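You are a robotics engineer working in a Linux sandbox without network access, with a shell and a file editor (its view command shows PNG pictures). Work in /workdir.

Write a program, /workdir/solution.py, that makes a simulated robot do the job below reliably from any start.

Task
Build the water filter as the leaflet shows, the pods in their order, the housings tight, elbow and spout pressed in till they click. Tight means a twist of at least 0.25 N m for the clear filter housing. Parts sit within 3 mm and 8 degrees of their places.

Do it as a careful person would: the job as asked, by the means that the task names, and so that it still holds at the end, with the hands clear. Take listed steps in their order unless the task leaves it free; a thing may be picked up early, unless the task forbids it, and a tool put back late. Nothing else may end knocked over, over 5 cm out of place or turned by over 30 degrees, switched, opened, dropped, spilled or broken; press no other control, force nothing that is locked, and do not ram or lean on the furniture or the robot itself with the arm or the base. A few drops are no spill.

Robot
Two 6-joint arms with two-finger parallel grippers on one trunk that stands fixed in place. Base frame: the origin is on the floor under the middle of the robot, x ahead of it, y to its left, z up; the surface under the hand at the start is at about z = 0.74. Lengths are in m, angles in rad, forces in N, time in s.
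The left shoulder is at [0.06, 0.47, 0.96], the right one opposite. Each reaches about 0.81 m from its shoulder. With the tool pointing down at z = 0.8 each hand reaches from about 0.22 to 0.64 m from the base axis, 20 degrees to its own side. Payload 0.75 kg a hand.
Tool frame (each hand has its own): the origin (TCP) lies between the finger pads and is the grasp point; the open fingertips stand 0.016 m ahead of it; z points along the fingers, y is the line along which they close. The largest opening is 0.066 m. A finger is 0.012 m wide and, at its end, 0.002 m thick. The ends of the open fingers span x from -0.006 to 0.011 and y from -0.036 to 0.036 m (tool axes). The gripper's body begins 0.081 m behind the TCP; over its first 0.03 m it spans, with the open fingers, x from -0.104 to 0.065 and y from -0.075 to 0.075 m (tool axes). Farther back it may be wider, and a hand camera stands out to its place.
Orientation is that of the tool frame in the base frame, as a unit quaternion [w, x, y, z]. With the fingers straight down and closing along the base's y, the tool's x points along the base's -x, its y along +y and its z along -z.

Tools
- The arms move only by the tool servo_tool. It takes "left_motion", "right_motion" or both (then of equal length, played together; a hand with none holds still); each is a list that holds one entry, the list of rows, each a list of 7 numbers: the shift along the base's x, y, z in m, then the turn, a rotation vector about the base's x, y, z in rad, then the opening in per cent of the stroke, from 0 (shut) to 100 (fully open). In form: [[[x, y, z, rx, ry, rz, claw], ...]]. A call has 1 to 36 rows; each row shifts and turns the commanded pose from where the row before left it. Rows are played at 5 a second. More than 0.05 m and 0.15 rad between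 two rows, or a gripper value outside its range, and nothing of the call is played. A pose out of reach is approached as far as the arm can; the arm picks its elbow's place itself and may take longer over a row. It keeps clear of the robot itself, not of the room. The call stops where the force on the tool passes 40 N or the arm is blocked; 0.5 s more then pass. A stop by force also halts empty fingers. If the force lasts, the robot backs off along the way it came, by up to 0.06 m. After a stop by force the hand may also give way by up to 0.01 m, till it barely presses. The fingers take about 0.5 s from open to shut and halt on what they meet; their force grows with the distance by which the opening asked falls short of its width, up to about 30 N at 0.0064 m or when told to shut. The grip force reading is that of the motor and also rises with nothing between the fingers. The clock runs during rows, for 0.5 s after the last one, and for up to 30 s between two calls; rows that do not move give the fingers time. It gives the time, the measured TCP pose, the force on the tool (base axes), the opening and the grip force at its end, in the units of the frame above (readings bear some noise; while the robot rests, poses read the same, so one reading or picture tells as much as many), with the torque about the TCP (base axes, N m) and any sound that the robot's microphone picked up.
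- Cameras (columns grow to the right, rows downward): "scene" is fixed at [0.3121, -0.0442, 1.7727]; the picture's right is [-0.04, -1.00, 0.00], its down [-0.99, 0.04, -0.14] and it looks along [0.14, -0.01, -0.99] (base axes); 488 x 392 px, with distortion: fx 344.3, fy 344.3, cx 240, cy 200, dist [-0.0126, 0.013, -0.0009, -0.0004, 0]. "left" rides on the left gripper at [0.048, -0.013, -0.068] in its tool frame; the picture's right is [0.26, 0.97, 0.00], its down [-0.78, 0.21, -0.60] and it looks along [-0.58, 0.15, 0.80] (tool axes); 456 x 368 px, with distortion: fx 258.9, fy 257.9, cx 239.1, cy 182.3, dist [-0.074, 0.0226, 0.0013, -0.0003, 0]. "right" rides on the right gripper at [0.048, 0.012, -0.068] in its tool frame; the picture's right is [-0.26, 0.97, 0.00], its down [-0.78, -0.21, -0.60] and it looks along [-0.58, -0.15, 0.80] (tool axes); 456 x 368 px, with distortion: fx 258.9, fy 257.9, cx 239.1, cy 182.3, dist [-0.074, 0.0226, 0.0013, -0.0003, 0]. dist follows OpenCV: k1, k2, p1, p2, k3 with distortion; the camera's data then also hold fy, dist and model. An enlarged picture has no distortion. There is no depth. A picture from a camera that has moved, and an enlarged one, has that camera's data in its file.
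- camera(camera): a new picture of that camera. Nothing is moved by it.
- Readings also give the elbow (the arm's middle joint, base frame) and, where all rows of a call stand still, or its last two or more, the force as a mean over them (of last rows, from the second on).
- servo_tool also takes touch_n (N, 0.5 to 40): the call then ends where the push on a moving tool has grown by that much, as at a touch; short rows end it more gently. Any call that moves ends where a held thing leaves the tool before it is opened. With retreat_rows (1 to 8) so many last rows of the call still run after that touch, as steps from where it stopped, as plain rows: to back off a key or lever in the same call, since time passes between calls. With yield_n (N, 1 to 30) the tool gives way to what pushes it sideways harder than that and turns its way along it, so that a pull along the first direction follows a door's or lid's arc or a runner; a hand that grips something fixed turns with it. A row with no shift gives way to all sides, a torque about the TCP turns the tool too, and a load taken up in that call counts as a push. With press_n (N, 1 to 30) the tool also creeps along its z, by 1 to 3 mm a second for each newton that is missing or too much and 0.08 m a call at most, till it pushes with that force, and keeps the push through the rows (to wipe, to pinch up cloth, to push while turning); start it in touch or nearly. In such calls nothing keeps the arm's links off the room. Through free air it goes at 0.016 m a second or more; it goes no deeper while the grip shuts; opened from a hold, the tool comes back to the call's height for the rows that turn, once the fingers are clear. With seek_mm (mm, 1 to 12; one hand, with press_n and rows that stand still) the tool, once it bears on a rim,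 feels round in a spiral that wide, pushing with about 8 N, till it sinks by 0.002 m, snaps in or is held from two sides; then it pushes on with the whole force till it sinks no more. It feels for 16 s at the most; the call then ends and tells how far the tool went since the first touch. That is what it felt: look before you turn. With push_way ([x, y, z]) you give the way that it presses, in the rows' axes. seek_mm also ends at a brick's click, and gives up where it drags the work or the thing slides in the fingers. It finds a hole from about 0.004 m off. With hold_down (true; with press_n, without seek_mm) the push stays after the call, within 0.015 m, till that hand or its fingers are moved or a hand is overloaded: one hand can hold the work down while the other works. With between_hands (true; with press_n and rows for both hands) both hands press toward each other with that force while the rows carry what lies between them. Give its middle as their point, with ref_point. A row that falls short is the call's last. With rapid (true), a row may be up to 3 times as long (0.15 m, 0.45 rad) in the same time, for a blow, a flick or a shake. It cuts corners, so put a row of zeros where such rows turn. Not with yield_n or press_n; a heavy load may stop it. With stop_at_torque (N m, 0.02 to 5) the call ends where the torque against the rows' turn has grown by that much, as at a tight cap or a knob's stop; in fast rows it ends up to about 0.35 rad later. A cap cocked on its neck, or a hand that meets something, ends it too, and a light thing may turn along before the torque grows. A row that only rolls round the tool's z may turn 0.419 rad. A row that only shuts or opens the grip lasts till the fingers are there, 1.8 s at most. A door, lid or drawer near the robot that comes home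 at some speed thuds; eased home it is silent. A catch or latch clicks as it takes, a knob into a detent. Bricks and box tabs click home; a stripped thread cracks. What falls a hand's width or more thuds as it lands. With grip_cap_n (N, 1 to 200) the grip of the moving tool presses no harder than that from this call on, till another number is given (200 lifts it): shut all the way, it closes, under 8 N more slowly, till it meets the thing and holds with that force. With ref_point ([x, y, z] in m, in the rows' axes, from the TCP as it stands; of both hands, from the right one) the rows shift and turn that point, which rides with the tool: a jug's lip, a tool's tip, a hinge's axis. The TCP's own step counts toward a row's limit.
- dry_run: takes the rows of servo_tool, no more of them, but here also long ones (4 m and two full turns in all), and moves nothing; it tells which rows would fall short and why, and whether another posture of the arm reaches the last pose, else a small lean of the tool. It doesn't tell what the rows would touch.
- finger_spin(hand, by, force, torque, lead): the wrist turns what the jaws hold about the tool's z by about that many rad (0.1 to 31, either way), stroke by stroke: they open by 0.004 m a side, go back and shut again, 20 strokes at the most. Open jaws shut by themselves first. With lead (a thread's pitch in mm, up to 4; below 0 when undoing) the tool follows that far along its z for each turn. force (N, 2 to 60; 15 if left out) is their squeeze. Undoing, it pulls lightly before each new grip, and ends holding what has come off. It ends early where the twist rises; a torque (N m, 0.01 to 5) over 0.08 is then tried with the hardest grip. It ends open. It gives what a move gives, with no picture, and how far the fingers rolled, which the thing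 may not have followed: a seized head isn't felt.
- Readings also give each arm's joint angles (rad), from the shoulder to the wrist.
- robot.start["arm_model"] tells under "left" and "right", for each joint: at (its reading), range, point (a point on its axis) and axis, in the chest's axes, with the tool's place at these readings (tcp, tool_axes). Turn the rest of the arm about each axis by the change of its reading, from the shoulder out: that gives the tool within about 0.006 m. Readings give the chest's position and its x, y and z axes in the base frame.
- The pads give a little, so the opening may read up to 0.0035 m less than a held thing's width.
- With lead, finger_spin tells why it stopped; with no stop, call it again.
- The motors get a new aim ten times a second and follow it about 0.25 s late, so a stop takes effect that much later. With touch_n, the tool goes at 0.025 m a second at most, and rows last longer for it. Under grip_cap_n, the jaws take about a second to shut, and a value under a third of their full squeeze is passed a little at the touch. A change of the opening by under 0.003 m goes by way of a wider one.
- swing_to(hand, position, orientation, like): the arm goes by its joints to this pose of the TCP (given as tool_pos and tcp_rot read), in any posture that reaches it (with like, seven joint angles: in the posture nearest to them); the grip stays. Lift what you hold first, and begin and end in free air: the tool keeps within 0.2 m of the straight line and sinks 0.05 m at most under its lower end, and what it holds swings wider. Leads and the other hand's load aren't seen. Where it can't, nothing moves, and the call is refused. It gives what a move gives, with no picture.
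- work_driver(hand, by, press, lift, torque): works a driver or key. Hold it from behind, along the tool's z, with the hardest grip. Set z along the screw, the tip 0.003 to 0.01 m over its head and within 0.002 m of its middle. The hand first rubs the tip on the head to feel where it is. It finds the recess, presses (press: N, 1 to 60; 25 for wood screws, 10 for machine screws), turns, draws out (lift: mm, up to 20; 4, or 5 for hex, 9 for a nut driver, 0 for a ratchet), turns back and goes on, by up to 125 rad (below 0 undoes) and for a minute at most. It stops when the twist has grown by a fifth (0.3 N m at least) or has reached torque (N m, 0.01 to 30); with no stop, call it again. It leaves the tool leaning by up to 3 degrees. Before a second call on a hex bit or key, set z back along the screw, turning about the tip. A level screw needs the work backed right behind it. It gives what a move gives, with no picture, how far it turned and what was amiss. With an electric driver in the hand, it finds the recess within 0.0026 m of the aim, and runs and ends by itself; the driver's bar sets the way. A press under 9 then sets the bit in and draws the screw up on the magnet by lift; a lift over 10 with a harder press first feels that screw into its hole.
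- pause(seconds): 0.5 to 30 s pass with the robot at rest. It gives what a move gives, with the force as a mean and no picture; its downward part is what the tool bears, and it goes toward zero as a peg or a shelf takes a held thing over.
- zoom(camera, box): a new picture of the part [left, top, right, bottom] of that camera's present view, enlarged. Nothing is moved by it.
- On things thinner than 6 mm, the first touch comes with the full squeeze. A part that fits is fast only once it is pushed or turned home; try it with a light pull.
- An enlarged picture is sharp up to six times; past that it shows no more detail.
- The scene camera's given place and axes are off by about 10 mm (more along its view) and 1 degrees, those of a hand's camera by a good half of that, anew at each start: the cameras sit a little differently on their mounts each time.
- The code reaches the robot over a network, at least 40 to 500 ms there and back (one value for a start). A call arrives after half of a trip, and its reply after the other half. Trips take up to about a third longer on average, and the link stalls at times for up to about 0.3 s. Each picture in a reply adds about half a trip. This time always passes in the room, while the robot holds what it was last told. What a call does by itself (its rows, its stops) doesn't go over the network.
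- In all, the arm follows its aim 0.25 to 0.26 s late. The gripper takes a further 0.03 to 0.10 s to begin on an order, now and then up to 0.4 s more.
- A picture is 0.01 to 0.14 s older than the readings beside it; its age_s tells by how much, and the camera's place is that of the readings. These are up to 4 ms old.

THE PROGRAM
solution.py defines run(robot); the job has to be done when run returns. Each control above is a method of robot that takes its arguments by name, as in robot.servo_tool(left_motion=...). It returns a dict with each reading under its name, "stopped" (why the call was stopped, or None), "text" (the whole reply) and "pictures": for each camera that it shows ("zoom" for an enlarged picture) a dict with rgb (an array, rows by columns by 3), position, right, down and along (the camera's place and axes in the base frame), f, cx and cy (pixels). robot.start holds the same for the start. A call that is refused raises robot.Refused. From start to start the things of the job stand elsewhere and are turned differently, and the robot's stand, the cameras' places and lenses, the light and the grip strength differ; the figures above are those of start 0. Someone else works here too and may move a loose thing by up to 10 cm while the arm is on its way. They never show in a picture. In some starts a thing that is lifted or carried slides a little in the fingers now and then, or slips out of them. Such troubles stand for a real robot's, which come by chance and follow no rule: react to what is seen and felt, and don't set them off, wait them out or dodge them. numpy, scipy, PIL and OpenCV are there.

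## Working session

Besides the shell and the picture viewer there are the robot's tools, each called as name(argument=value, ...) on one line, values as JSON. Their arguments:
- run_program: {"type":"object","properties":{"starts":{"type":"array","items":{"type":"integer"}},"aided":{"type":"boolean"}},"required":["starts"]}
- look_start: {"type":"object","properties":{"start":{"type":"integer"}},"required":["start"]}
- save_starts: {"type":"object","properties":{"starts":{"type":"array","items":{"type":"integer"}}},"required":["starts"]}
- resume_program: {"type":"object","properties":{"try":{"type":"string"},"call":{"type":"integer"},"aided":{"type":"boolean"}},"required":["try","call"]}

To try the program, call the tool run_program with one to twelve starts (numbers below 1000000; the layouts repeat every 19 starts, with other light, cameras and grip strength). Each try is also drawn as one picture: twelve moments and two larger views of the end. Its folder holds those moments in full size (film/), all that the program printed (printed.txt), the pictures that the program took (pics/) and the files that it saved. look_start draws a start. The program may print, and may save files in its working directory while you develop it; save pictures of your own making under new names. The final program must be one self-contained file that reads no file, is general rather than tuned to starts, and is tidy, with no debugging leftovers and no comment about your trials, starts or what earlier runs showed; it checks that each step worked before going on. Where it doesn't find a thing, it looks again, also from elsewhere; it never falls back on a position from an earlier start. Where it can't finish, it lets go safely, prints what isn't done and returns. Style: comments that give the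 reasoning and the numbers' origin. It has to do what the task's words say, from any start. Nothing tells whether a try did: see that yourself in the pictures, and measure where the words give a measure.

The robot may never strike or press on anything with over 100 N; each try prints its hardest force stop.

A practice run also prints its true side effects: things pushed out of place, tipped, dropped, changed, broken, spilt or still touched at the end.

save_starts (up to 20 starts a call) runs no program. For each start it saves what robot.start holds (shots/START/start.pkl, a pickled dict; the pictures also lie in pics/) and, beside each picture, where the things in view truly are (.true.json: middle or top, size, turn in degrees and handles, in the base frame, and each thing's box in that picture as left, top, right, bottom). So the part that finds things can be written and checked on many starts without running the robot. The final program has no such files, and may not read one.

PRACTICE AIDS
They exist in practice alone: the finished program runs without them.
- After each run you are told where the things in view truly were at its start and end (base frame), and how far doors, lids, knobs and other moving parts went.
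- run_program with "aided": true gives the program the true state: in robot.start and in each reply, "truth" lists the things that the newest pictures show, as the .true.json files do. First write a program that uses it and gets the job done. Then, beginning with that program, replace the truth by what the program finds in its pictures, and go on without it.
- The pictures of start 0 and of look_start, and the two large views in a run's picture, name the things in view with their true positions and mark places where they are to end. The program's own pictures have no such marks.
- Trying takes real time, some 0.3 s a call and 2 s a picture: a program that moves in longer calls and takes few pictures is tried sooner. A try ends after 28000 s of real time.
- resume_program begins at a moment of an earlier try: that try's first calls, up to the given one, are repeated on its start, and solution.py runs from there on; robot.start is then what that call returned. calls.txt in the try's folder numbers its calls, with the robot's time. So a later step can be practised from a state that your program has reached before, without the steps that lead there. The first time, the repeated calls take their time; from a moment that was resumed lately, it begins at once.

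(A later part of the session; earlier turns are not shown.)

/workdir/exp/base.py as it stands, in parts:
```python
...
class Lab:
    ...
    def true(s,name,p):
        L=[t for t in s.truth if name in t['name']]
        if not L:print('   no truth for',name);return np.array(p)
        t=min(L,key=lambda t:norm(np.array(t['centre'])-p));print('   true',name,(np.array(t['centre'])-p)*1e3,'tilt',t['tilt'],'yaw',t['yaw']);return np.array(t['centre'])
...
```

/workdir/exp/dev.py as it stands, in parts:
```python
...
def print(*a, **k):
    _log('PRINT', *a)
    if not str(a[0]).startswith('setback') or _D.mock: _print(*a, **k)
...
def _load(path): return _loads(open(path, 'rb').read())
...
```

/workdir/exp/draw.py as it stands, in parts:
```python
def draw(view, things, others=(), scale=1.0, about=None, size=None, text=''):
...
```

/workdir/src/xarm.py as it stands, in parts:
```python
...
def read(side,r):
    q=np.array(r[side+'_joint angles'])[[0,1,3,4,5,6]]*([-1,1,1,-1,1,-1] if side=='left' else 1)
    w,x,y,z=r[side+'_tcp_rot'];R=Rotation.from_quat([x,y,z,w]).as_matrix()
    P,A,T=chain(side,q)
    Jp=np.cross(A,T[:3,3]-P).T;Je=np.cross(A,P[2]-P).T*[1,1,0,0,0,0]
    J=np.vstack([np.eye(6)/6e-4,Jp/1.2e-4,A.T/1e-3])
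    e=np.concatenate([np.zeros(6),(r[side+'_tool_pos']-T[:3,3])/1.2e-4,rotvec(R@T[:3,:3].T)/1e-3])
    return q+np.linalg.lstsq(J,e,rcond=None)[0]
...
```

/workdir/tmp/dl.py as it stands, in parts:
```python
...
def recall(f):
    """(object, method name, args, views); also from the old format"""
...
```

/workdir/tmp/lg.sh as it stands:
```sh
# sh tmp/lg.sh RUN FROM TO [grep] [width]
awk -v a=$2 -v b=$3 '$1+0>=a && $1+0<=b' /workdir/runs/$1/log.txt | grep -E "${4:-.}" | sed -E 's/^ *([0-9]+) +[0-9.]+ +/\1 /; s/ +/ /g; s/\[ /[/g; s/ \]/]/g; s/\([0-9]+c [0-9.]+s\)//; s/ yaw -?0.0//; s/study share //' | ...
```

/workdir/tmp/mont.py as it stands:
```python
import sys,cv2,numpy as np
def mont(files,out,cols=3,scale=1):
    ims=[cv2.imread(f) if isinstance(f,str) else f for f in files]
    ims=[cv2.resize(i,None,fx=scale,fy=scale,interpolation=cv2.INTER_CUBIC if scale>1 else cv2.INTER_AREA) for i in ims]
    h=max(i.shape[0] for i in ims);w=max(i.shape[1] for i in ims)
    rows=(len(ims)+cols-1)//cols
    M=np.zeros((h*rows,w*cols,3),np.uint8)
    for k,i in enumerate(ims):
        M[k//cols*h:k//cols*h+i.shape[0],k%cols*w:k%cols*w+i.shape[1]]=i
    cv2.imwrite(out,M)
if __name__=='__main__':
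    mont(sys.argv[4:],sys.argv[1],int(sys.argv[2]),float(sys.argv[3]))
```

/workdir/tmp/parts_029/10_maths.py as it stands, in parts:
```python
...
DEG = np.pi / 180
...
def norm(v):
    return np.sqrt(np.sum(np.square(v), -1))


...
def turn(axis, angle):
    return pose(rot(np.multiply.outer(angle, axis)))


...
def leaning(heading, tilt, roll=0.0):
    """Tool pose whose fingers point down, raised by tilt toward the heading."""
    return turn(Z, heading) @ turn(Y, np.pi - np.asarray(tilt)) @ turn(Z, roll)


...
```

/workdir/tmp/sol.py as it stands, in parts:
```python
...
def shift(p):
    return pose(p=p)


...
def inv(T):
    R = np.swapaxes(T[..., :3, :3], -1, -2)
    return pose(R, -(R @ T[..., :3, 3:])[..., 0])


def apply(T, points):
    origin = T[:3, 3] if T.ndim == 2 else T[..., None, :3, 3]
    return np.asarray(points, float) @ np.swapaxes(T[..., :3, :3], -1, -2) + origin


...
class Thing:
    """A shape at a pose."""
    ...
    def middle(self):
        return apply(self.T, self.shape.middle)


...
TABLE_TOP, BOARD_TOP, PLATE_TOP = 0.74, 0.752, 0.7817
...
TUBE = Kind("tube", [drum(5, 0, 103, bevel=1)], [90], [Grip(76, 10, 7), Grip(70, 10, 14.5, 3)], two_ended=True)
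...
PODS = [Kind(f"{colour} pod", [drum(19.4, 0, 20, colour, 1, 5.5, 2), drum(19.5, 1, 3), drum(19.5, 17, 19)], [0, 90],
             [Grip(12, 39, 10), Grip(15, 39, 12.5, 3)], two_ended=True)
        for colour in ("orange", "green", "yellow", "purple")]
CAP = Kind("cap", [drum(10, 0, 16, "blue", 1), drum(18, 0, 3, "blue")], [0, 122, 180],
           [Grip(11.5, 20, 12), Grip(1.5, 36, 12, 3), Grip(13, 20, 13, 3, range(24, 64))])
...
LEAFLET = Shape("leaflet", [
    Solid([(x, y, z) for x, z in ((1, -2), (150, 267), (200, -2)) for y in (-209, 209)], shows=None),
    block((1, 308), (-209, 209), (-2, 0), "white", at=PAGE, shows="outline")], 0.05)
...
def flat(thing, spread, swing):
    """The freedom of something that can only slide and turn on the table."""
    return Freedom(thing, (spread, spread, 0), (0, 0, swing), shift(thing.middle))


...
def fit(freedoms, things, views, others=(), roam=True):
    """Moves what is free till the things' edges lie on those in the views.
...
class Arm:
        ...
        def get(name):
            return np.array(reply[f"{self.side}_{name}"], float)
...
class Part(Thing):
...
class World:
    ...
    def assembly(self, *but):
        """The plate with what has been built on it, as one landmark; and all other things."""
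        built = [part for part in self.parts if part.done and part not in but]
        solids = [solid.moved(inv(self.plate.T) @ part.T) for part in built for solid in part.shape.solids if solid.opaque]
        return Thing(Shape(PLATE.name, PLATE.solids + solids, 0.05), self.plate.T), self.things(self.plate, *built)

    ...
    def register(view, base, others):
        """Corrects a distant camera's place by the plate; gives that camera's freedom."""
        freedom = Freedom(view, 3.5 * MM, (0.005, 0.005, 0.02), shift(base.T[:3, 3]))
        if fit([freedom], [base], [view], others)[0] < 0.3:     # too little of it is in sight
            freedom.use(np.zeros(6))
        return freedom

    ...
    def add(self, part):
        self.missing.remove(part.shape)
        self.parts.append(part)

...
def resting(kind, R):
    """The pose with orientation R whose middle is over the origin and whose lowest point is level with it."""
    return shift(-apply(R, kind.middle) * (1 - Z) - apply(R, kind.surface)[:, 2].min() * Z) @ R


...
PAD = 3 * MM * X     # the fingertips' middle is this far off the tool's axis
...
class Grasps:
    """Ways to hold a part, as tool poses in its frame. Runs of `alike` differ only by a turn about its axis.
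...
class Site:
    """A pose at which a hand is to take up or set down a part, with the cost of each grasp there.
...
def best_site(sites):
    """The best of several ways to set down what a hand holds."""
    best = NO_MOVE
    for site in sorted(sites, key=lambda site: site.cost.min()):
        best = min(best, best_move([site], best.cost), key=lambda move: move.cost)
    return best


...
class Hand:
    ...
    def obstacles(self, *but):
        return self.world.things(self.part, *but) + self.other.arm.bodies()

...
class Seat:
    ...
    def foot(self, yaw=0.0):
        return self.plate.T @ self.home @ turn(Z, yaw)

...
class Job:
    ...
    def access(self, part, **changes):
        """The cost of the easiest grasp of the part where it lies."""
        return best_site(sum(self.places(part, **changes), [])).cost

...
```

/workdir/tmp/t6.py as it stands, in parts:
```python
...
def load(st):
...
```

View /workdir/tmp/a.png

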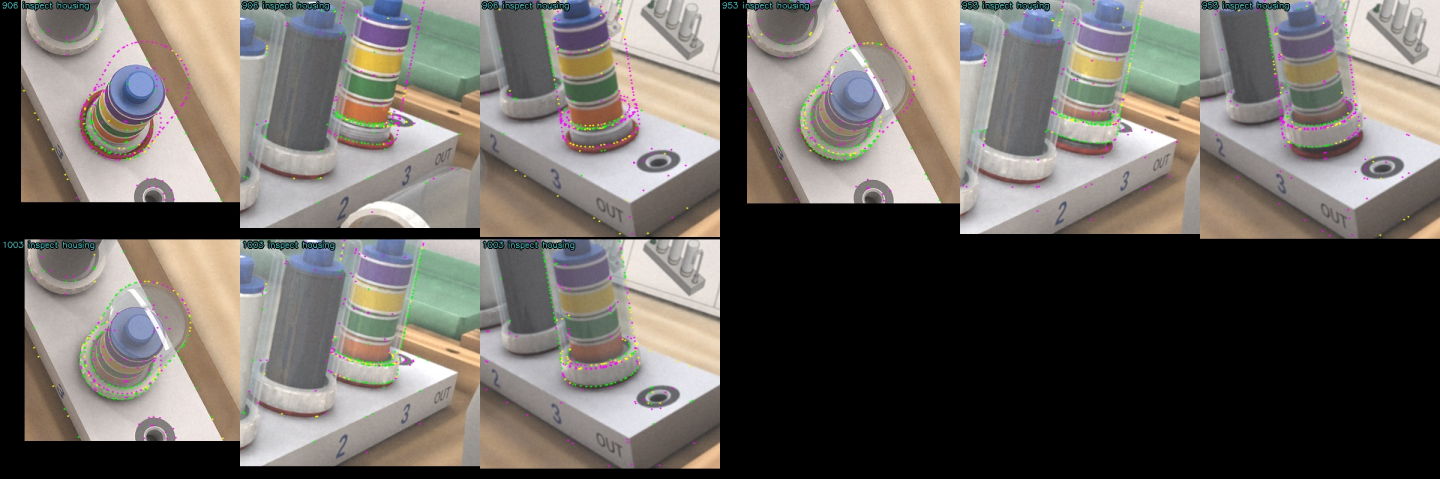

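```bash
cd /workdir && ls runs/029_start38/v | grep '^s0[6-9]' | tr '\n' ' '; cat > tmp/a.py <<'E'
exec(open('/workdir/tmp/dl.py').read())
for f in sorted(glob.glob(f'runs/{sys.argv[1]}/v/[01]*.pkl')):
    c=int(f[-8:-4])
    if not int(sys.argv[2])<=c<=int(sys.argv[3]):continue
    s,name,a,views=recall(f)
    if name!='inspect':continue
    W=s;caps=[p for p in W.parts if p.shape is CAP and p.done];cap=min(caps,key=lambda p:p.middle[1])
    base,others=W.assembly(cap,*[p for p in W.parts if p.shape in PODS])
    for v in views:W.register(v,base,others)
    sh=fit([flat(cap,.004,0)],[cap],views,[base,*others])
    print(c,round(sh[0],2),apply(inv(W.plate.T),cap.T[:3,3])*1e3+[0,90,0])
E
python tmp/a.py 029_start38 662 1010;  sh tmp/lg.sh 029_start38 892 903 . 200 | cut -c1-200
```

```text
s0630.jpg s0665.jpg s0695.jpg s0699.jpg s0802.jpg s0892.jpg s0918.jpg 733 0.65 [-1.3  0.2 94. ]
797 0.64 [-3.8 -0.1 94. ]
832 0.55 [-2.9 -0.8 94. ]
887 0.51 [-3.4 -1.2 94. ]
906 0.65 [-3.9 -0.3 94. ]
953 0.37 [-5.1 -2.9 94. ]
1003 0.36 [-5.7 -2.5 94. ]
892 survey -> missing [] weak [] 
892 access -> housing@[721. 86. 796.] t55 [] 8.9 
892 plan -> left c32.5 [housing@[721. 86. 796.] t55 c8.9 hd-37 tl57 q[-0.5 1.2 0.7 -0.4 0.2 -0.]] [housing@[447. 4. 781.] t91 c10.0 hd-56 tl17 q[-0.9 0.9 1.1 -0. 0.8 0.7]] False 
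892 relay housing@[721. 86. 796.] t55 left c32.5 [housing@[721. 86. 796.] t55 c8.9 hd-37 tl57 q[-0.5 1.2 0.7 -0.4 0.2 -0.]] [housing@[447. 4. 781.] t91 c10.0 hd-56 tl17 q[-0.9 0.9 1.1 -0. 0.8 0.7]]
892 pick L housing@[721. 86. 796.] t55 
892 reach_for L housing@[721. 86. 796.] t55 
893 travel -> off [-1.9 -0.7 -3.4] 0.5deg q [-0.5 0.9 1. -0.5 0.3 0.1] 
895 settle -> off [-0.5 0.3 0.] 0.3deg trim [-3. -3. -2. 5. -7. -12.] 
896 sees True share [0.59] | housing d[-0.8 -0.1 -0.9] r0.9 tilt 53.7 
897 advance -> off [-0.4 -0.4 1.5] 0.2deg F [-10.3 3.2 4.8] 
898 grip -> w 54.9 
900 study_load True share [0.64] | housing d[-1. -1.5 0.7] r0.2 tilt 54.4 
901 STOP servo_tool stopped in row 34 (left hand): the held thing left the tool; the commanded pose is now the measured one | time_s: 1580.3 left_tool_pos: [0.4412, -0.0142, 0.8275] left_tcp_rot: [0.1
901 PRINT setback: the left arm stopped: stopped in row 34 (left hand): the held thing left the tool; the commanded pose is now the measured one
901 lose housing@[718. 84. 820.] t54
902 travel -> off [4.5 0.4 9.3] 1.0deg q [0.3 -0.5 2.4 -0.8 1.2 1.7] 
903 fill housing at station 3
```

```bash
cd /workdir && sh tmp/lg.sh 029_start38 733 797 'stroke|twist|travel|settle' 220 | sed 's/trim.*//' | cut -c1-200; for s in 30 31 33 34 35 36 37 41; do a=$(grep 'CHECKPOINT fill housing at station 2' runs/029_start$s/log.txt | awk '{print $1}'); echo $s $(grep -m1 stroke runs/029_start$s/log.txt | grep -oE '(left|right) c[0-9.]+|hd-?[0-9]+ tl[0-9]+') $(python tmp/a.py 029_start$s $((a+1)) $((a+360)) | sed 's/ 0\.[0-9]* \[/[/;s/9[34]\.[0-9]* *\]/]/'); done
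```

```text
733 stroke -> right c3.2 [housing@[555. -20. 848.] t0 c0.9 hd79 tl35 q[0.6 0.9 0.8 0.5 1.1 -1.]] [housing@[555. -20. 848.] t0 c1.3 hd-0 tl35 q[0.9 1. 0.7 -0.5 1.1 1.]] -1.388 
734 travel -> off [-0.5 -7.3 -2.8] 0.6deg q [0.6 0.8 0.9 0.5 1.1 -1.] 
737 settle -> off [0.4 0.1 -2.2] 0.5deg 
742 twist -> -80 off [1. 0.1 1.7] 1.0deg Mz 0.14 F [-3.7 -6.4 -0.5] 
745 settle -> off [-0.6 1.6 1.4] 0.2deg 
747 twist -> -80 off [0.4 -0.7 0.] 0.4deg Mz 0.11 F [-6. -7.7 0.6] 
750 twist -> -80 off [0.7 0.1 -2.] 0.7deg Mz 0.14 F [-5.6 -7.9 -0.5] 
753 settle -> off [-0.2 -0.6 -0.8] 0.2deg 
755 twist -> -80 off [0.2 -0.1 -0.1] 0.6deg Mz 0.13 F [-3.4 -6.2 0.5] 
758 twist -> -80 off [0.1 0.2 1.9] 0.5deg Mz 0.12 F [-7.2 -9.5 0.2] 
761 twist -> -80 off [0.5 -0.2 1.3] 0.5deg Mz 0.12 F [-4.4 -6.3 0.6] 
764 twist -> -80 off [0.2 0. 1.4] 0.6deg Mz 0.14 F [-4.8 -7.7 0.4] 
767 twist -> -80 off [0. 0.1 1.7] 0.5deg Mz 0.09 F [-5.1 -7.4 -0.5] 
770 twist -> -80 off [0.8 0. 1.4] 0.5deg Mz 0.10 F [-5.7 -8.6 -0.4] 
773 twist -> -80 off [0.5 0.1 2.6] 0.3deg Mz 0.12 F [-5.6 -9. 0.2] 
776 twist -> -80 off [1.9 -0. 4.1] 0.9deg Mz 0.12 F [-4.6 -6.7 0.4] 
779 twist -> -80 off [1.1 0.1 3.6] 0.4deg Mz 0.08 F [-7.6 -9.5 1.] 
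782 twist -> -80 off [0.7 0.1 2.5] 0.3deg Mz 0.13 F [-5.5 -7.9 0.7] 
788 settle -> off [-1.2 0.1 -0.2] 0.4deg 
793 travel -> off [1.9 -3.4 6.5] 1.1deg q [-0.5 -0.3 2.3 0.8 1.3 -1.9] 
30 right c6.1 hd89 tl40 hd-10 tl40 670[-0.4 0.6 ] 728[-0.1 0.8 ] 762[-0.3 -0.3 ] 814[-0.2 -0.2 ] 883[-0.2 1.4 ] 934[-0.1 1.2 ]
31 right c4.0 hd99 tl35 hd-19 tl35 707[ 0.7 1.8 ] 760[ 0.8 0.8 ] 818[ 0.1 -1.8 ] 871[ 0.3 -1.4 ] 948[ 0.4 -1. ] 981[ 0.5 -0.1 ] 1024[ 1. 0. ]
33 right c4.4 hd69 tl45 hd10 tl45 675[-1.2 -0.3 ] 758[-1.4 0.3 ] 794[-0.8 0.4 ] 852[-0.8 -0.1 ] 923[ 0.2 1.1 ]
34 right c7.4 hd90 tl40 hd-10 tl40 664[-0.1 -0.1 ] 719[-1.3 -0.1 ] 757[-1.5 -1.3 ] 809[-1.3 -1.1 ] 844[-0.6 0.1 ] 892[-0.9 0.3 ] 980[ 0. 0.4 ]
35 right c5.7 hd90 tl40 hd-10 tl40 651[-1. -0.3 ] 704[-1.3 0.6 ] 743[-1. -0.8 ] 799[-1.2 -0.8 ] 871[-1.7 0.5 ] 920[-1.2 0.7 ]
36 right c4.5 hd100 tl30 hd-39 tl30 723[-0.4 -1.3 ] 765[ 0.7 -0.7 ] 800[ 1. -1.6 ] 853[ 0.1 -1.7 ] 887[ 0.6 -0.1 ] 929[ 1. -0.1 ] 1000[-0.2 -1. ] 1021[-0.2 -1. ]
37 right c2.6 hd90 tl30 hd-29 tl30 759[-0.9 -0.9 ] 806[ 0.1 -0.3 ] 845[ 0. -0.5 ] 911[-1.2 -0.8 ] 979[-1.5 -0.7 ] 1026[ 0.5 -0.7 ]
41 right c3.4 hd78 tl40 hd-1 tl40 767[-0.5 -0.9 ] 838[-0.6 -0.8 ] 881[-2.8 -3.3 ] 936[-4.9 -5.1 ] 972[-1.5 -0.4 ] 1026[-2. -0.7 ]
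```

```bash
cd /workdir && cat >> tmp/a.py <<'E'
    ims=globals().setdefault('ims',[]);ims.append(np.vstack([draw(v,[cap],[],scale=230,about=apply(W.plate.T,[0,-.09,.07]),size=.13,text=str(c))[:229,:229] for v in views[::2]]))
cv2.imwrite(sys.argv[4] if len(sys.argv)>4 else 'tmp/a.png',np.hstack(ims))
E
python tmp/a.py 029_start41 760 1030 ; sh tmp/lg.sh 029_start41 838 936 'plan|stroke' 220 | cut -c1-200
```

```text
767 0.49 [-0.5 -0.9 94. ]
838 0.54 [-0.6 -0.8 94. ]
881 0.55 [-2.8 -3.3 94. ]
936 0.56 [-4.9 -5.1 94. ]
972 0.39 [-1.5 -0.4 94. ]
1026 0.35 [-2.  -0.7 94. ]
843 plan -> left c0.5 [housing@[535. 310. 809.] t0 c0.3 hd7 tl30 q[-0.5 0.4 1.8 0.6 0.5 -1.1]] [housing@[548. 83. 848.] t0 c0.2 hd-41 tl30 q[-0.7 0.7 1.1 0. 0.7 0.]] True 
881 stroke -> left c2.9 [housing@[548. 83. 850.] t0 c1.0 hd9 tl35 q[-0.9 0.9 0.9 0.6 1.1 -1.2]] [housing@[548. 83. 850.] t0 c0.6 hd-91 tl35 q[-0.5 0.9 0.9 -0.6 1.1 1.2]] -1.734 
```

View /workdir/tmp/a.png

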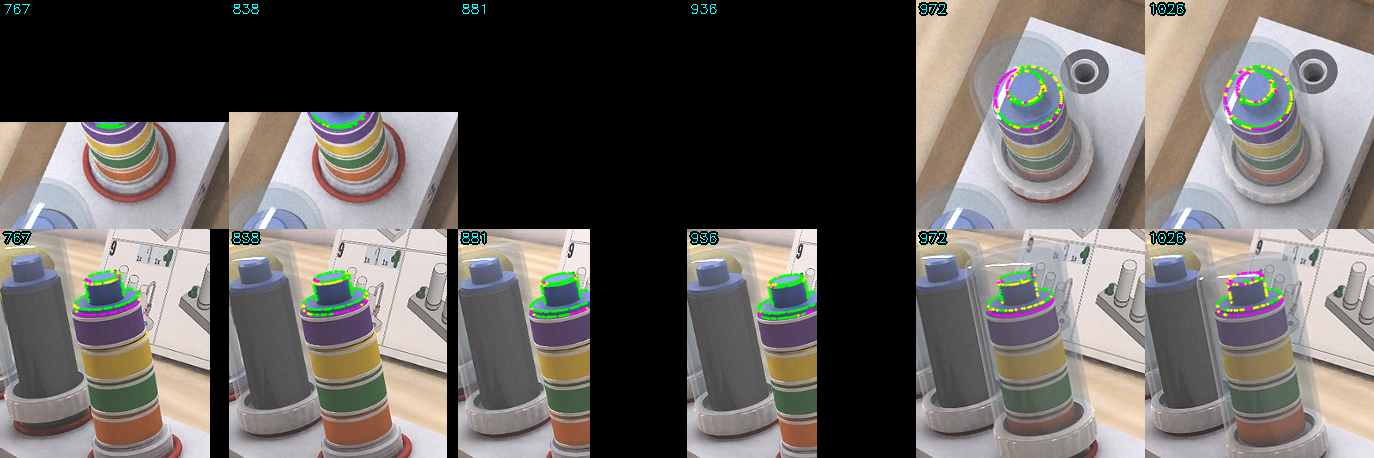

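```bash
cd /workdir && cp tmp/a.py tmp/capdrift.py; cat > tmp/map.py <<'E'
exec(open('/workdir/tmp/dl.py').read())
J=_load(f'tmp/mock/ck{sys.argv[1]}.pkl');W=J.world;kind=eval(sys.argv[2])
W.parts=[p for p in W.parts if p.holder and p.shape is not TUBE]
gh=[Thing(s.kind,s.foot()) for s in J.seats[:12]]
print(W.plate.T[:3,3].round(3),np.arctan2(W.plate.T[1,0],W.plate.T[0,0]))
for x in np.arange(.17,.085,-.02):
    row=['','']
    for y in np.arange(.25,-.26,-.025):
        p=Part(kind,shift(apply(W.plate.T,[x,y,0])*(1-Z)+TABLE_TOP*Z)@resting(kind,np.eye(4)))
        for k,a in enumerate(([],gh)):
            c=J.access(p,added=a);row[k]+='#' if c==np.inf else '.' if c<6 else str(min(9,int(c/6)))
    print('%.3f'%x,*row)
E
(python tmp/map.py 3 CAP > tmp/o1.txt & python tmp/map.py 5 CAP > tmp/o2.txt; wait); cat tmp/o1.txt tmp/o2.txt; python - <<'E'
import json,glob
for s in range(19):
    o={4:(.05,-.05),5:(.05,0),14:(.05,0),12:(0,-.05),17:(0,-.1),18:(0,-.1)}.get(s,(0,0));S=set()
    for f in glob.glob(f'/workdir/shots/{s}/pics/*true.json'):
        for t in json.load(open(f))['things']:
            x,y=t['centre'][0]-o[0]-.548,t['centre'][1]-o[1]+.03
            if any(w in t['name'] for w in('cap','pod','cartr','housing')) and x>.06 and abs(y)<.2:S.add((t['name'].split()[-1][:3],round(x*1e3),round(y*1e3)))
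    print(s,*S,end='; ')
E
```

```text
[ 0.5 -0.   0.8] 0.009449857005893778
0.170 ..##############1.... ..##############1....
0.150 .....2########2...... .....2########2......
0.130 ......########1...... ......########1......
0.110 ......2######1....... .....1########2......
0.090 .....2#######31...... ...13###########1....
[ 0.6 -0.1  0.8] 0.010591821381613428
0.170 ##################### #####################
0.150 .1###############1111 .1###############1111
0.130 ..12############1...1 ..12############1...1
0.110 ...1###########51...2 ...1############1...2
0.090 ..1#############21124 ..1##############2124
0 ('cap', 113, -61) ('hou', 161, 110); 1 ('cap', 83, -127) ('car', 106, -66) ('cap', 100, 149); 2 ('car', 143, -143); 3 ('car', 113, -72); 4; 5; 6 ('cap', 92, 99) ('car', 121, -37) ('cap', 127, -105); 7 ('hou', 115, 182) ('cap', 95, 62); 8 ('hou', 153, 150) ('car', 98, -55) ('cap', 131, -156); 9 ('cap', 84, 145) ('car', 128, 74); 10 ('car', 98, 61); 11 ('cap', 108, -67); 12; 13 ('cap', 89, -102) ('car', 130, -29); 14; 15 ('car', 134, -128) ('cap', 125, 150); 16 ('pod', 99, -94); 17 ('cap', 97, -40) ('car', 126, 24) ('car', 119, -124); 18 ('hou', 111, 179); 
```

```bash
cd /workdir && cat > tmp/map2.py <<'E'
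exec(open('/workdir/tmp/dl.py').read())
J=_load(f'tmp/mock/ck{sys.argv[1]}.pkl');W=J.world;kind=eval(sys.argv[2])
W.parts=[p for p in W.parts if p.holder and p.shape is not TUBE]
gh=[Thing(s.kind,s.foot()) for s in J.seats[:12]]
L=[t for t in W.fixtures if t.shape is LEAFLET][0];print('leaflet',apply(inv(W.plate.T),L.T[:3,3])*1e3,'board edge',apply(inv(W.plate.T)@W.board.T,.168*X)*1e3)
poses=np.concatenate([shift(kind.length*Z)@leaning(np.arange(36)*10*DEG,p*DEG)@turn(Z,r*DEG)@shift(-PAD-.016*Z+np.sign(r)*.034*Y) for p in range(36,70,2) for r in (-60,-50,-40,-30,-20,20,30,40,50,60)])
G=Grasps(kind,poses,np.full(len(poses),.066),np.zeros(len(poses)));G.backs[:]=.02
for x in np.arange(.15,.085,-.02):
    row=['','','','']
    for y in np.arange(.25,-.26,-.025):
        p=Part(kind,shift(apply(W.plate.T,[x,y,0])*(1-Z)+TABLE_TOP*Z)@resting(kind,np.eye(4)))
        cs=[J.access(p,without=[W.plate])]+[best_site([Site(h,p,G,h.obstacles()+a) for h in J.hands]).cost for a in ([],gh)]
        for k,c in enumerate(cs):row[k]+='#' if c==np.inf else '.' if c<6 else str(min(9,int(c/6)))
        d=min(norm((p.middle-h.arm.shoulder-h.arm.base_error)[:2]) for h in J.hands);row[3]+='.' if d<.7 else str(min(9,int((d-.7)*100)))
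    print('%.3f'%x,*row)
E
(python tmp/map2.py 3 CAP > tmp/o1.txt & python tmp/map2.py 5 CAP > tmp/o2.txt; wait); cat tmp/o1.txt tmp/o2.txt; python - <<'E'
import json,glob,numpy as np
S=set()
for s in range(19):
    for f in glob.glob(f'/workdir/shots/{s}/pics/*true.json'):
        for t in json.load(open(f))['things']:
            x,y,z=t['centre'];d=np.hypot(x-.06,abs(y)-.47)
            if any(w in t['name'] for w in('cap','pod','cartr','housing')) and d>.705:S.add((round(d*1e3),s,t['name'].split()[-1][:3],round(np.hypot(x,y)*1e3)))
print(*sorted(S))
E
sed -n '/^def leaning/,/^$/p' parts/10_maths.py
```

```text
leaflet [168.2  18.8 -40. ] board edge [ 77.2   1.6 -29.7]
0.150 .....1#######1....... ......5#####31....... ......5######1....... ..012346798654210....
0.130 ......1#####1........ .......2###5......... ......1######1....... ....01346765321......
0.110 .......1###1......... .......1###.......... .......######1....... .....012454310.......
0.090 .......1###1......... ........2#2.......... ......1######2....... .......124310........
leaflet [150.7 -37.7 -40. ] board edge [ 77.   -0.1 -29.7]
0.150 .1###############1111 ..1#############11... ..1#############11... 345678999999976543221
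0.130 ...2###########1....1 ...1##########51..... ...1###########1..... 12345679999876532110.
0.110 ....1########21.....2 ....1#########1...... ....1##########1..... .01234678987543210...
0.090 ....1########1....124 .....1#######2......# .....##########1....# ...0134578654210.....
(705, 6, 'cap', 644) (706, 15, 'cap', 684) (708, 5, 'hou', 795) (711, 0, 'cap', 667) (714, 17, 'car', 682) (729, 7, 'cap', 644) (730, 6, 'car', 672) (730, 8, 'hou', 711) (732, 10, 'car', 647) (732, 18, 'hou', 661) (742, 13, 'car', 681) (749, 4, 'hou', 752) (749, 9, 'car', 677) (757, 0, 'hou', 713)
def leaning(heading, tilt, roll=0.0):
    """Tool pose whose fingers point down, raised by tilt toward the heading."""
    return turn(Z, heading) @ turn(Y, np.pi - np.asarray(tilt)) @ turn(Z, roll)
```

```bash
cd /workdir && cat > tmp/l2.sh <<'E'
sh tmp/lg.sh $1 $2 $3 "${4:-.}" 300 | sed 's/| plate.*cam/cam/;s/share//;s/trim.*//;s/ q \[.*//;s/study_//;s/| vs //;s/ -> / /;s/  */ /g' | sed '/inspect/s/mouth \[[^]]*\]//;/site/s/ foot \[[^]]*\]//' | cut -c1-${5:-150}
E
sh tmp/l2.sh 029_start35 1030 1160 'HEARD|advance|twist|inspect|press|stroke|grip|site|insert|entered'
```

```text
1033 insert R spout 0.000
1036 site [0.5 0.62] | spout d[0.5 -2.6 0.4] r1.0 tilt 1.1 cam [-1.3 -2.7 -1.3] mouth [1.1 -4.3 14.8] yaw -0.2 
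1042 site [0.51 0.68] | spout d[0.4 -0.2 0.3] r3.3 tilt 3.5 cam [-1.8 -1.9 -0.3] mouth [-1.5 1.7 6.1] yaw 0.3 
1046 site [0.53 0.71] | spout d[-0. -0.2 0.1] r0.4 tilt 0.1 cam [-1.9 -1. 0.1] mouth [0.3 0.4 7.7] yaw 1.1 
1047 advance off [0.9 -0.6 0.6] 0.6deg F [-0.4 0.6 1.6] 
1050 site [0.49 0.71] | spout d[0. 0. 0.] r0.2 tilt 1.0 cam [-1.4 -1.2 0.3] mouth [0.3 -0.4 -8.5] yaw 0.3 
1050 entered True 
1051 advance off [0.7 -0.4 0.6] 0.7deg F [-1.7 -0.1 2.9] 
1052 grip w 38.5 
1057 inspect True [0.68] | spout d[-1.2 0.3 -3.1] r3.2 tilt 2.1  foot [0.6 -0.6 0.5] yaw 1.6 
1057 stroke right c3.5 [spout@[531. -203. 839.] t0 c1.7 hd112 tl40 q[0.3 1. 1. 0.8 1.3 -1.9]] [spout@[531. -203. 839.] t0 c1.7 hd110 tl40 q[0.3 1. 1. 
1063 site [0.47] cam [-1.7 -1.3 0.4] 
1064 advance off [-1.6 -0.1 0.4] 0.5deg F [-2.3 -0.7 1.7] 
1065 HEARD : snap
1065 grip w 18.5 
1066 HEARD : pop
1066 twist -2 off [-0.8 0.5 -0.7] 0.5deg Mz 0.15 F [11.6 3.1 -4.5] 
1069 site [0.47 0.73] | spout d[-0.4 0.1 -0.9] r1.3 tilt 1.1 cam [-1.6 -0.8 0.7] mouth [-0.2 -0.5 -17.9] yaw 1.3 
1069 press R
1080 grip w 38.5 
1081 press ['snap', 'pop'] 
1085 inspect True [0.68] | spout d[3.9 1.9 1.8] r0.8 tilt 0.3  foot [0.1 -0.3 -0.7] yaw 2.2 
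1085 stroke right c3.5 [spout@[531. -203. 839.] t0 c1.8 hd112 tl40 q[0.3 1. 1. 0.8 1.3 -1.9]] [spout@[531. -202. 839.] t0 c1.7 hd110 tl40 q[0.3 1. 1. 
1091 site [0.44] cam [-1.9 -1.5 0.6] 
1092 advance off [-1.2 -0.2 -1.] 0.2deg F [-0.5 -1. 2.1] 
1093 grip w 18.5 
1094 twist -2 off [-0.8 0.5 -0.9] 0.4deg Mz 0.24 F [12.6 2.9 -3.4] 
1097 site [0.46 0.71] | spout d[-0.6 -0. -0.7] r0.1 tilt 0.3 cam [-1.8 -0.8 0.9] mouth [-0.2 0.1 -17.9] yaw 1.1 
1097 press R
1108 grip w 38.7 
1109 press ['snap', 'pop'] 
1113 inspect True [0.68] | spout d[3.5 2.5 3.8] r1.1 tilt 0.4  foot [-0. -0.4 -0.4] yaw 1.7 
1113 stroke right c3.5 [spout@[530. -203. 839.] t1 c1.8 hd112 tl40 q[0.3 1. 1. 0.8 1.3 -1.9]] [spout@[530. -202. 839.] t1 c1.7 hd110 tl40 q[0.3 1. 1. 
1118 site [0.44] cam [-1.5 -1.7 0.9] 
1120 advance off [-0.3 0.8 -0.1] 0.3deg F [-1. -1. 2.5] 
1121 grip w 18.5 
1122 HEARD : pop
1122 twist -2 off [0. 0.2 0.9] 0.6deg Mz 0.14 F [11.2 2.1 -4.] 
1125 site [0.46 0.72] | spout d[-0.1 0. -0.9] r0.2 tilt 0.3 cam [-1.7 -0.8 1.] mouth [-0.1 0.2 -18.] yaw 0.6 
1125 press R
1135 grip w 38.5 
1136 press ['snap', 'pop', 'pop'] 
1140 inspect True [0.69] | spout d[1.2 1.1 0.1] r0.5 tilt 0.3  foot [0. -0.3 -0.5] yaw 1.5 
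1140 stroke right c3.5 [spout@[530. -203. 839.] t1 c1.7 hd112 tl40 q[0.3 1. 1. 0.8 1.3 -1.9]] [spout@[530. -202. 839.] t1 c1.7 hd110 tl40 q[0.3 1. 1. 
1145 site [0.45] cam [-1.6 -1.4 0.8] 
1146 advance off [-1. 0.2 0.6] 0.4deg F [-2.8 -1.2 1.8] 
1147 grip w 18.3 
1148 HEARD : pop
1148 twist -2 off [-0.2 0.9 0.3] 0.6deg Mz 0.15 F [11.2 3.5 -3.6] 
1151 site [0.46 0.71] | spout d[-0.1 -0.3 -0.7] r0.6 tilt 0.2 cam [-1.9 -0.6 0.9] mouth [-0.2 0. -17.9] yaw 0.3 
1151 press R
1152 HEARD : pop
1153 HEARD : snap
1155 grip w 38.3 
1156 press ['snap', 'pop', 'pop', 'pop', 'pop', 'snap'] 
1160 inspect True [0.69] | spout d[1.2 -0.2 -0.4] r0.5 tilt 0.3  foot [0. -0.4 -0.5] yaw 0.6 
```

```bash
cd /workdir && sh tmp/l2.sh 029_start34 64 128 'plan|hook|inspect|site|entered' 210 | sed 's/yaw.*//;s/ cam \[[^]]*\]//'; echo; sh tmp/l2.sh 029_start37 268 296 'advance|inspect|site|entered' | sed 's/yaw.*//'; for x in "37 490 502" "32 292 304" "41 205 217"; do set -- $x; echo;  sh tmp/l2.sh 029_start$1 $2 $3 'advance|inspect|site|entered|settle' | sed 's/yaw.*//'; done; grep -h "ring" runs/029_*/log.txt | grep -B0 -E "study_site" | awk '/mouth \[[^]]* -[0-9.]+ *\]/' | grep -oE "tilt [0-9.]+" | tr -d 'tilt' | tr -d '\n'
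```

```text
69 plan left c3.7 [ring@[342. 168. 762.] t0 c1.9 hd33 tl25 q[-1. 0.6 1.9 0.6 0.8 -2.]] [ring@[550. 57. 789.] t0 c1.8 hd-60 tl25 q[-0.6 0.9 1. -0.3 0.8 0.6]] True 
80 site [0.71 0.88] | ring d[-0.4 0.2 0.4] r2.2 tilt 2.0 mouth [0.5 0.3 17.] 
85 site [0.71 0.85] | ring d[-0.1 0. -0.] r0.1 tilt 9.9 mouth [-4.4 2.6 7.4] 
88 hook off [-0.8 -0.5 5.] 0.9deg F [-14.6 11.9 7.6] 
91 site [0.68 0.75] | ring d[0.2 0.1 -0.3] r4.3 tilt 4.1 mouth [0.6 -0.4 -3.1] 
91 entered False 
95 site [0.67 0.89] | ring d[-0.2 0.1 -0.1] r0.5 tilt 0.2 mouth [-0.1 -0.8 16.6] 
100 site [0.69 0.85] | ring d[0. 0. -0.] r0.2 tilt 9.7 mouth [-2.9 3.8 6.7] 
103 hook off [-0.5 0.1 4.4] 1.1deg F [-14.9 12.5 5.5] 
106 site [0.65 0.72] | ring d[-0.3 0.5 -0.2] r5.2 tilt 4.8 mouth [0.4 -0.4 -3.8] 
106 entered False 
110 site [0.71 0.88] | ring d[0.1 -0.2 -0.2] r0.1 tilt 0.6 mouth [0.8 -0.3 18.7] 
116 site [0.69 0.87] | ring d[0.1 -0.1 -0.2] r0.0 tilt 10.2 mouth [-3.4 -0. 7.6] 
119 site [0.7 0.87] | ring d[0.1 0. -0.] r0.1 tilt 9.7 mouth [-4.3 2.4 6.6] 
122 hook off [-0.8 -0.2 3.6] 0.4deg F [-11.6 9.5 3.] 
124 site [0.69 0.72] | ring d[-0.2 0.1 0.1] r1.9 tilt 2.1 mouth [0.4 -0.5 -4.5] 
124 entered True 

268 site [0.65 0.7] | tube d[-0.5 -0.3 0.] r0.1 tilt 0.3 cam [0.6 2.7 -1.1] mouth [0.9 -5.4 15.7] 
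274 site [0.65 0.69] | tube d[-0.4 -0.3 0.4] r0.3 tilt 0.2 cam [1.3 1. -1.3] mouth [-0.6 2. 6.7] 
277 site [0.64 0.68] | tube d[-0.1 -0. 0.1] r0.1 tilt 0.0 cam [1.5 0.9 -1.4] mouth [-1.1 -0.1 6.9] 
278 advance off [0.2 -0.3 0.7] 0.2deg F [0.2 0. 2.9] 
280 site [0.64 0.51] | tube d[2.5 1.1 -27.4] r6.8 tilt 6.8 cam [0.9 1. -0.9] mouth [8.9 3.4 -35.6] 
280 entered False 
284 site [0.59 0.49] | tube d[-2.1 1.1 -0.8] r3.5 tilt 3.5 cam [1. 2.1 -0.4] mouth [-2.7 -1.9 16.6] 
288 site [0.59 0.53] | tube d[-0.4 0.1 -1.1] r1.1 tilt 1.0 cam [0.7 1.6 -0.1] mouth [-0.6 0.6 6.5] 
289 advance off [0.6 0. -0.1] 0.5deg F [1.1 0.1 3.1] 
291 site [0.62 0.59] | tube d[-0.3 0.2 -1.2] r1.4 tilt 1.8 cam [1. 1.5 -0.6] mouth [-1.7 0.4 -9.9] 
291 entered True 
292 advance off [0.4 0.4 -0.3] 0.3deg F [9.2 4.4 -1.9] 

490 site [0.47 0.48] | yellow pod d[-0.2 0.1 0.3] r0.1 tilt 0.0 cam [1.1 1.2 -2.2] mouth [-0.3 -0.2 5.] 
492 advance off [0.1 1.2 0.8] 0.2deg F [2.3 -0.8 2.5] 
494 site [0.47 0.5] | yellow pod d[-0.4 0.1 0.4] r0.5 tilt 0.6 cam [0.5 2. -1.1] mouth [0.1 -0. -9.2] 
494 entered True 
496 advance off [0.2 0.7 1.3] 0.4deg F [1.6 0.8 3.] 
502 inspect False [0.4] | yellow pod d[-1.1 -0.5 -21.6] r1.3 tilt 1.2  foot [-0.7 0.2 -19.8] 

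293 site [0.66 0.77] | tube d[-0.4 -0.2 0.2] r0.2 tilt 0.1 cam [-1.1 0.4 0.9] mouth [-0.2 0.4 8.] 
295 advance off [0.8 0.2 -2.2] 0.2deg F [0.8 1.1 2.] 
297 site [0.64 0.7] | tube d[-0.5 -0.3 0.1] r1.5 tilt 1.3 cam [-1.4 0.2 1.] mouth [-0.3 -0.7 -11.2] 
297 entered True 
298 advance off [1. -0.6 0.3] 0.2deg F [8.1 5. -1.9] 
304 inspect True [0.74] | tube d[-0.5 0.3 1.7] r0.4 tilt 0.4  foot [0.4 -0.2 3.1] 

205 settle off [-0.5 -0.3 -0.7] 0.3deg 
207 site [0.68 0.78] | tube d[0.4 0.4 0.5] r0.3 tilt 0.2 cam [-2.3 -0.2 -0.] mouth [-0.3 -0.3 6.9] 
208 advance off [-1.2 -0.3 -3.1] 0.7deg F [-1.3 -2.3 1.4] 
210 site [0.73 0.78] | tube d[0.8 0.4 -0.1] r1.4 tilt 1.2 cam [-2.2 -0.4 -0.6] mouth [0.5 -0.4 -11.6] 
210 entered True 
211 advance off [0.1 0.6 0.2] 0.5deg F [-9.5 -9. 0.5] 
217 inspect True [0.76] | tube d[-0.2 -1. 1.6] r0.5 tilt 0.2  foot [0.1 -0.4 2.8] 
 0.2 7.9 0.2 1.5 2.7 4.6 3.6 4.4 2.3 2.7 4.6 3.9 4.1 4.8 2.1 3.0 3.0 5.3 5.7 3.1 3.5 3.8 2.9 3.2 1.4 1.2 4.1 6.1 1.3 1.5 2.5 1.2
```

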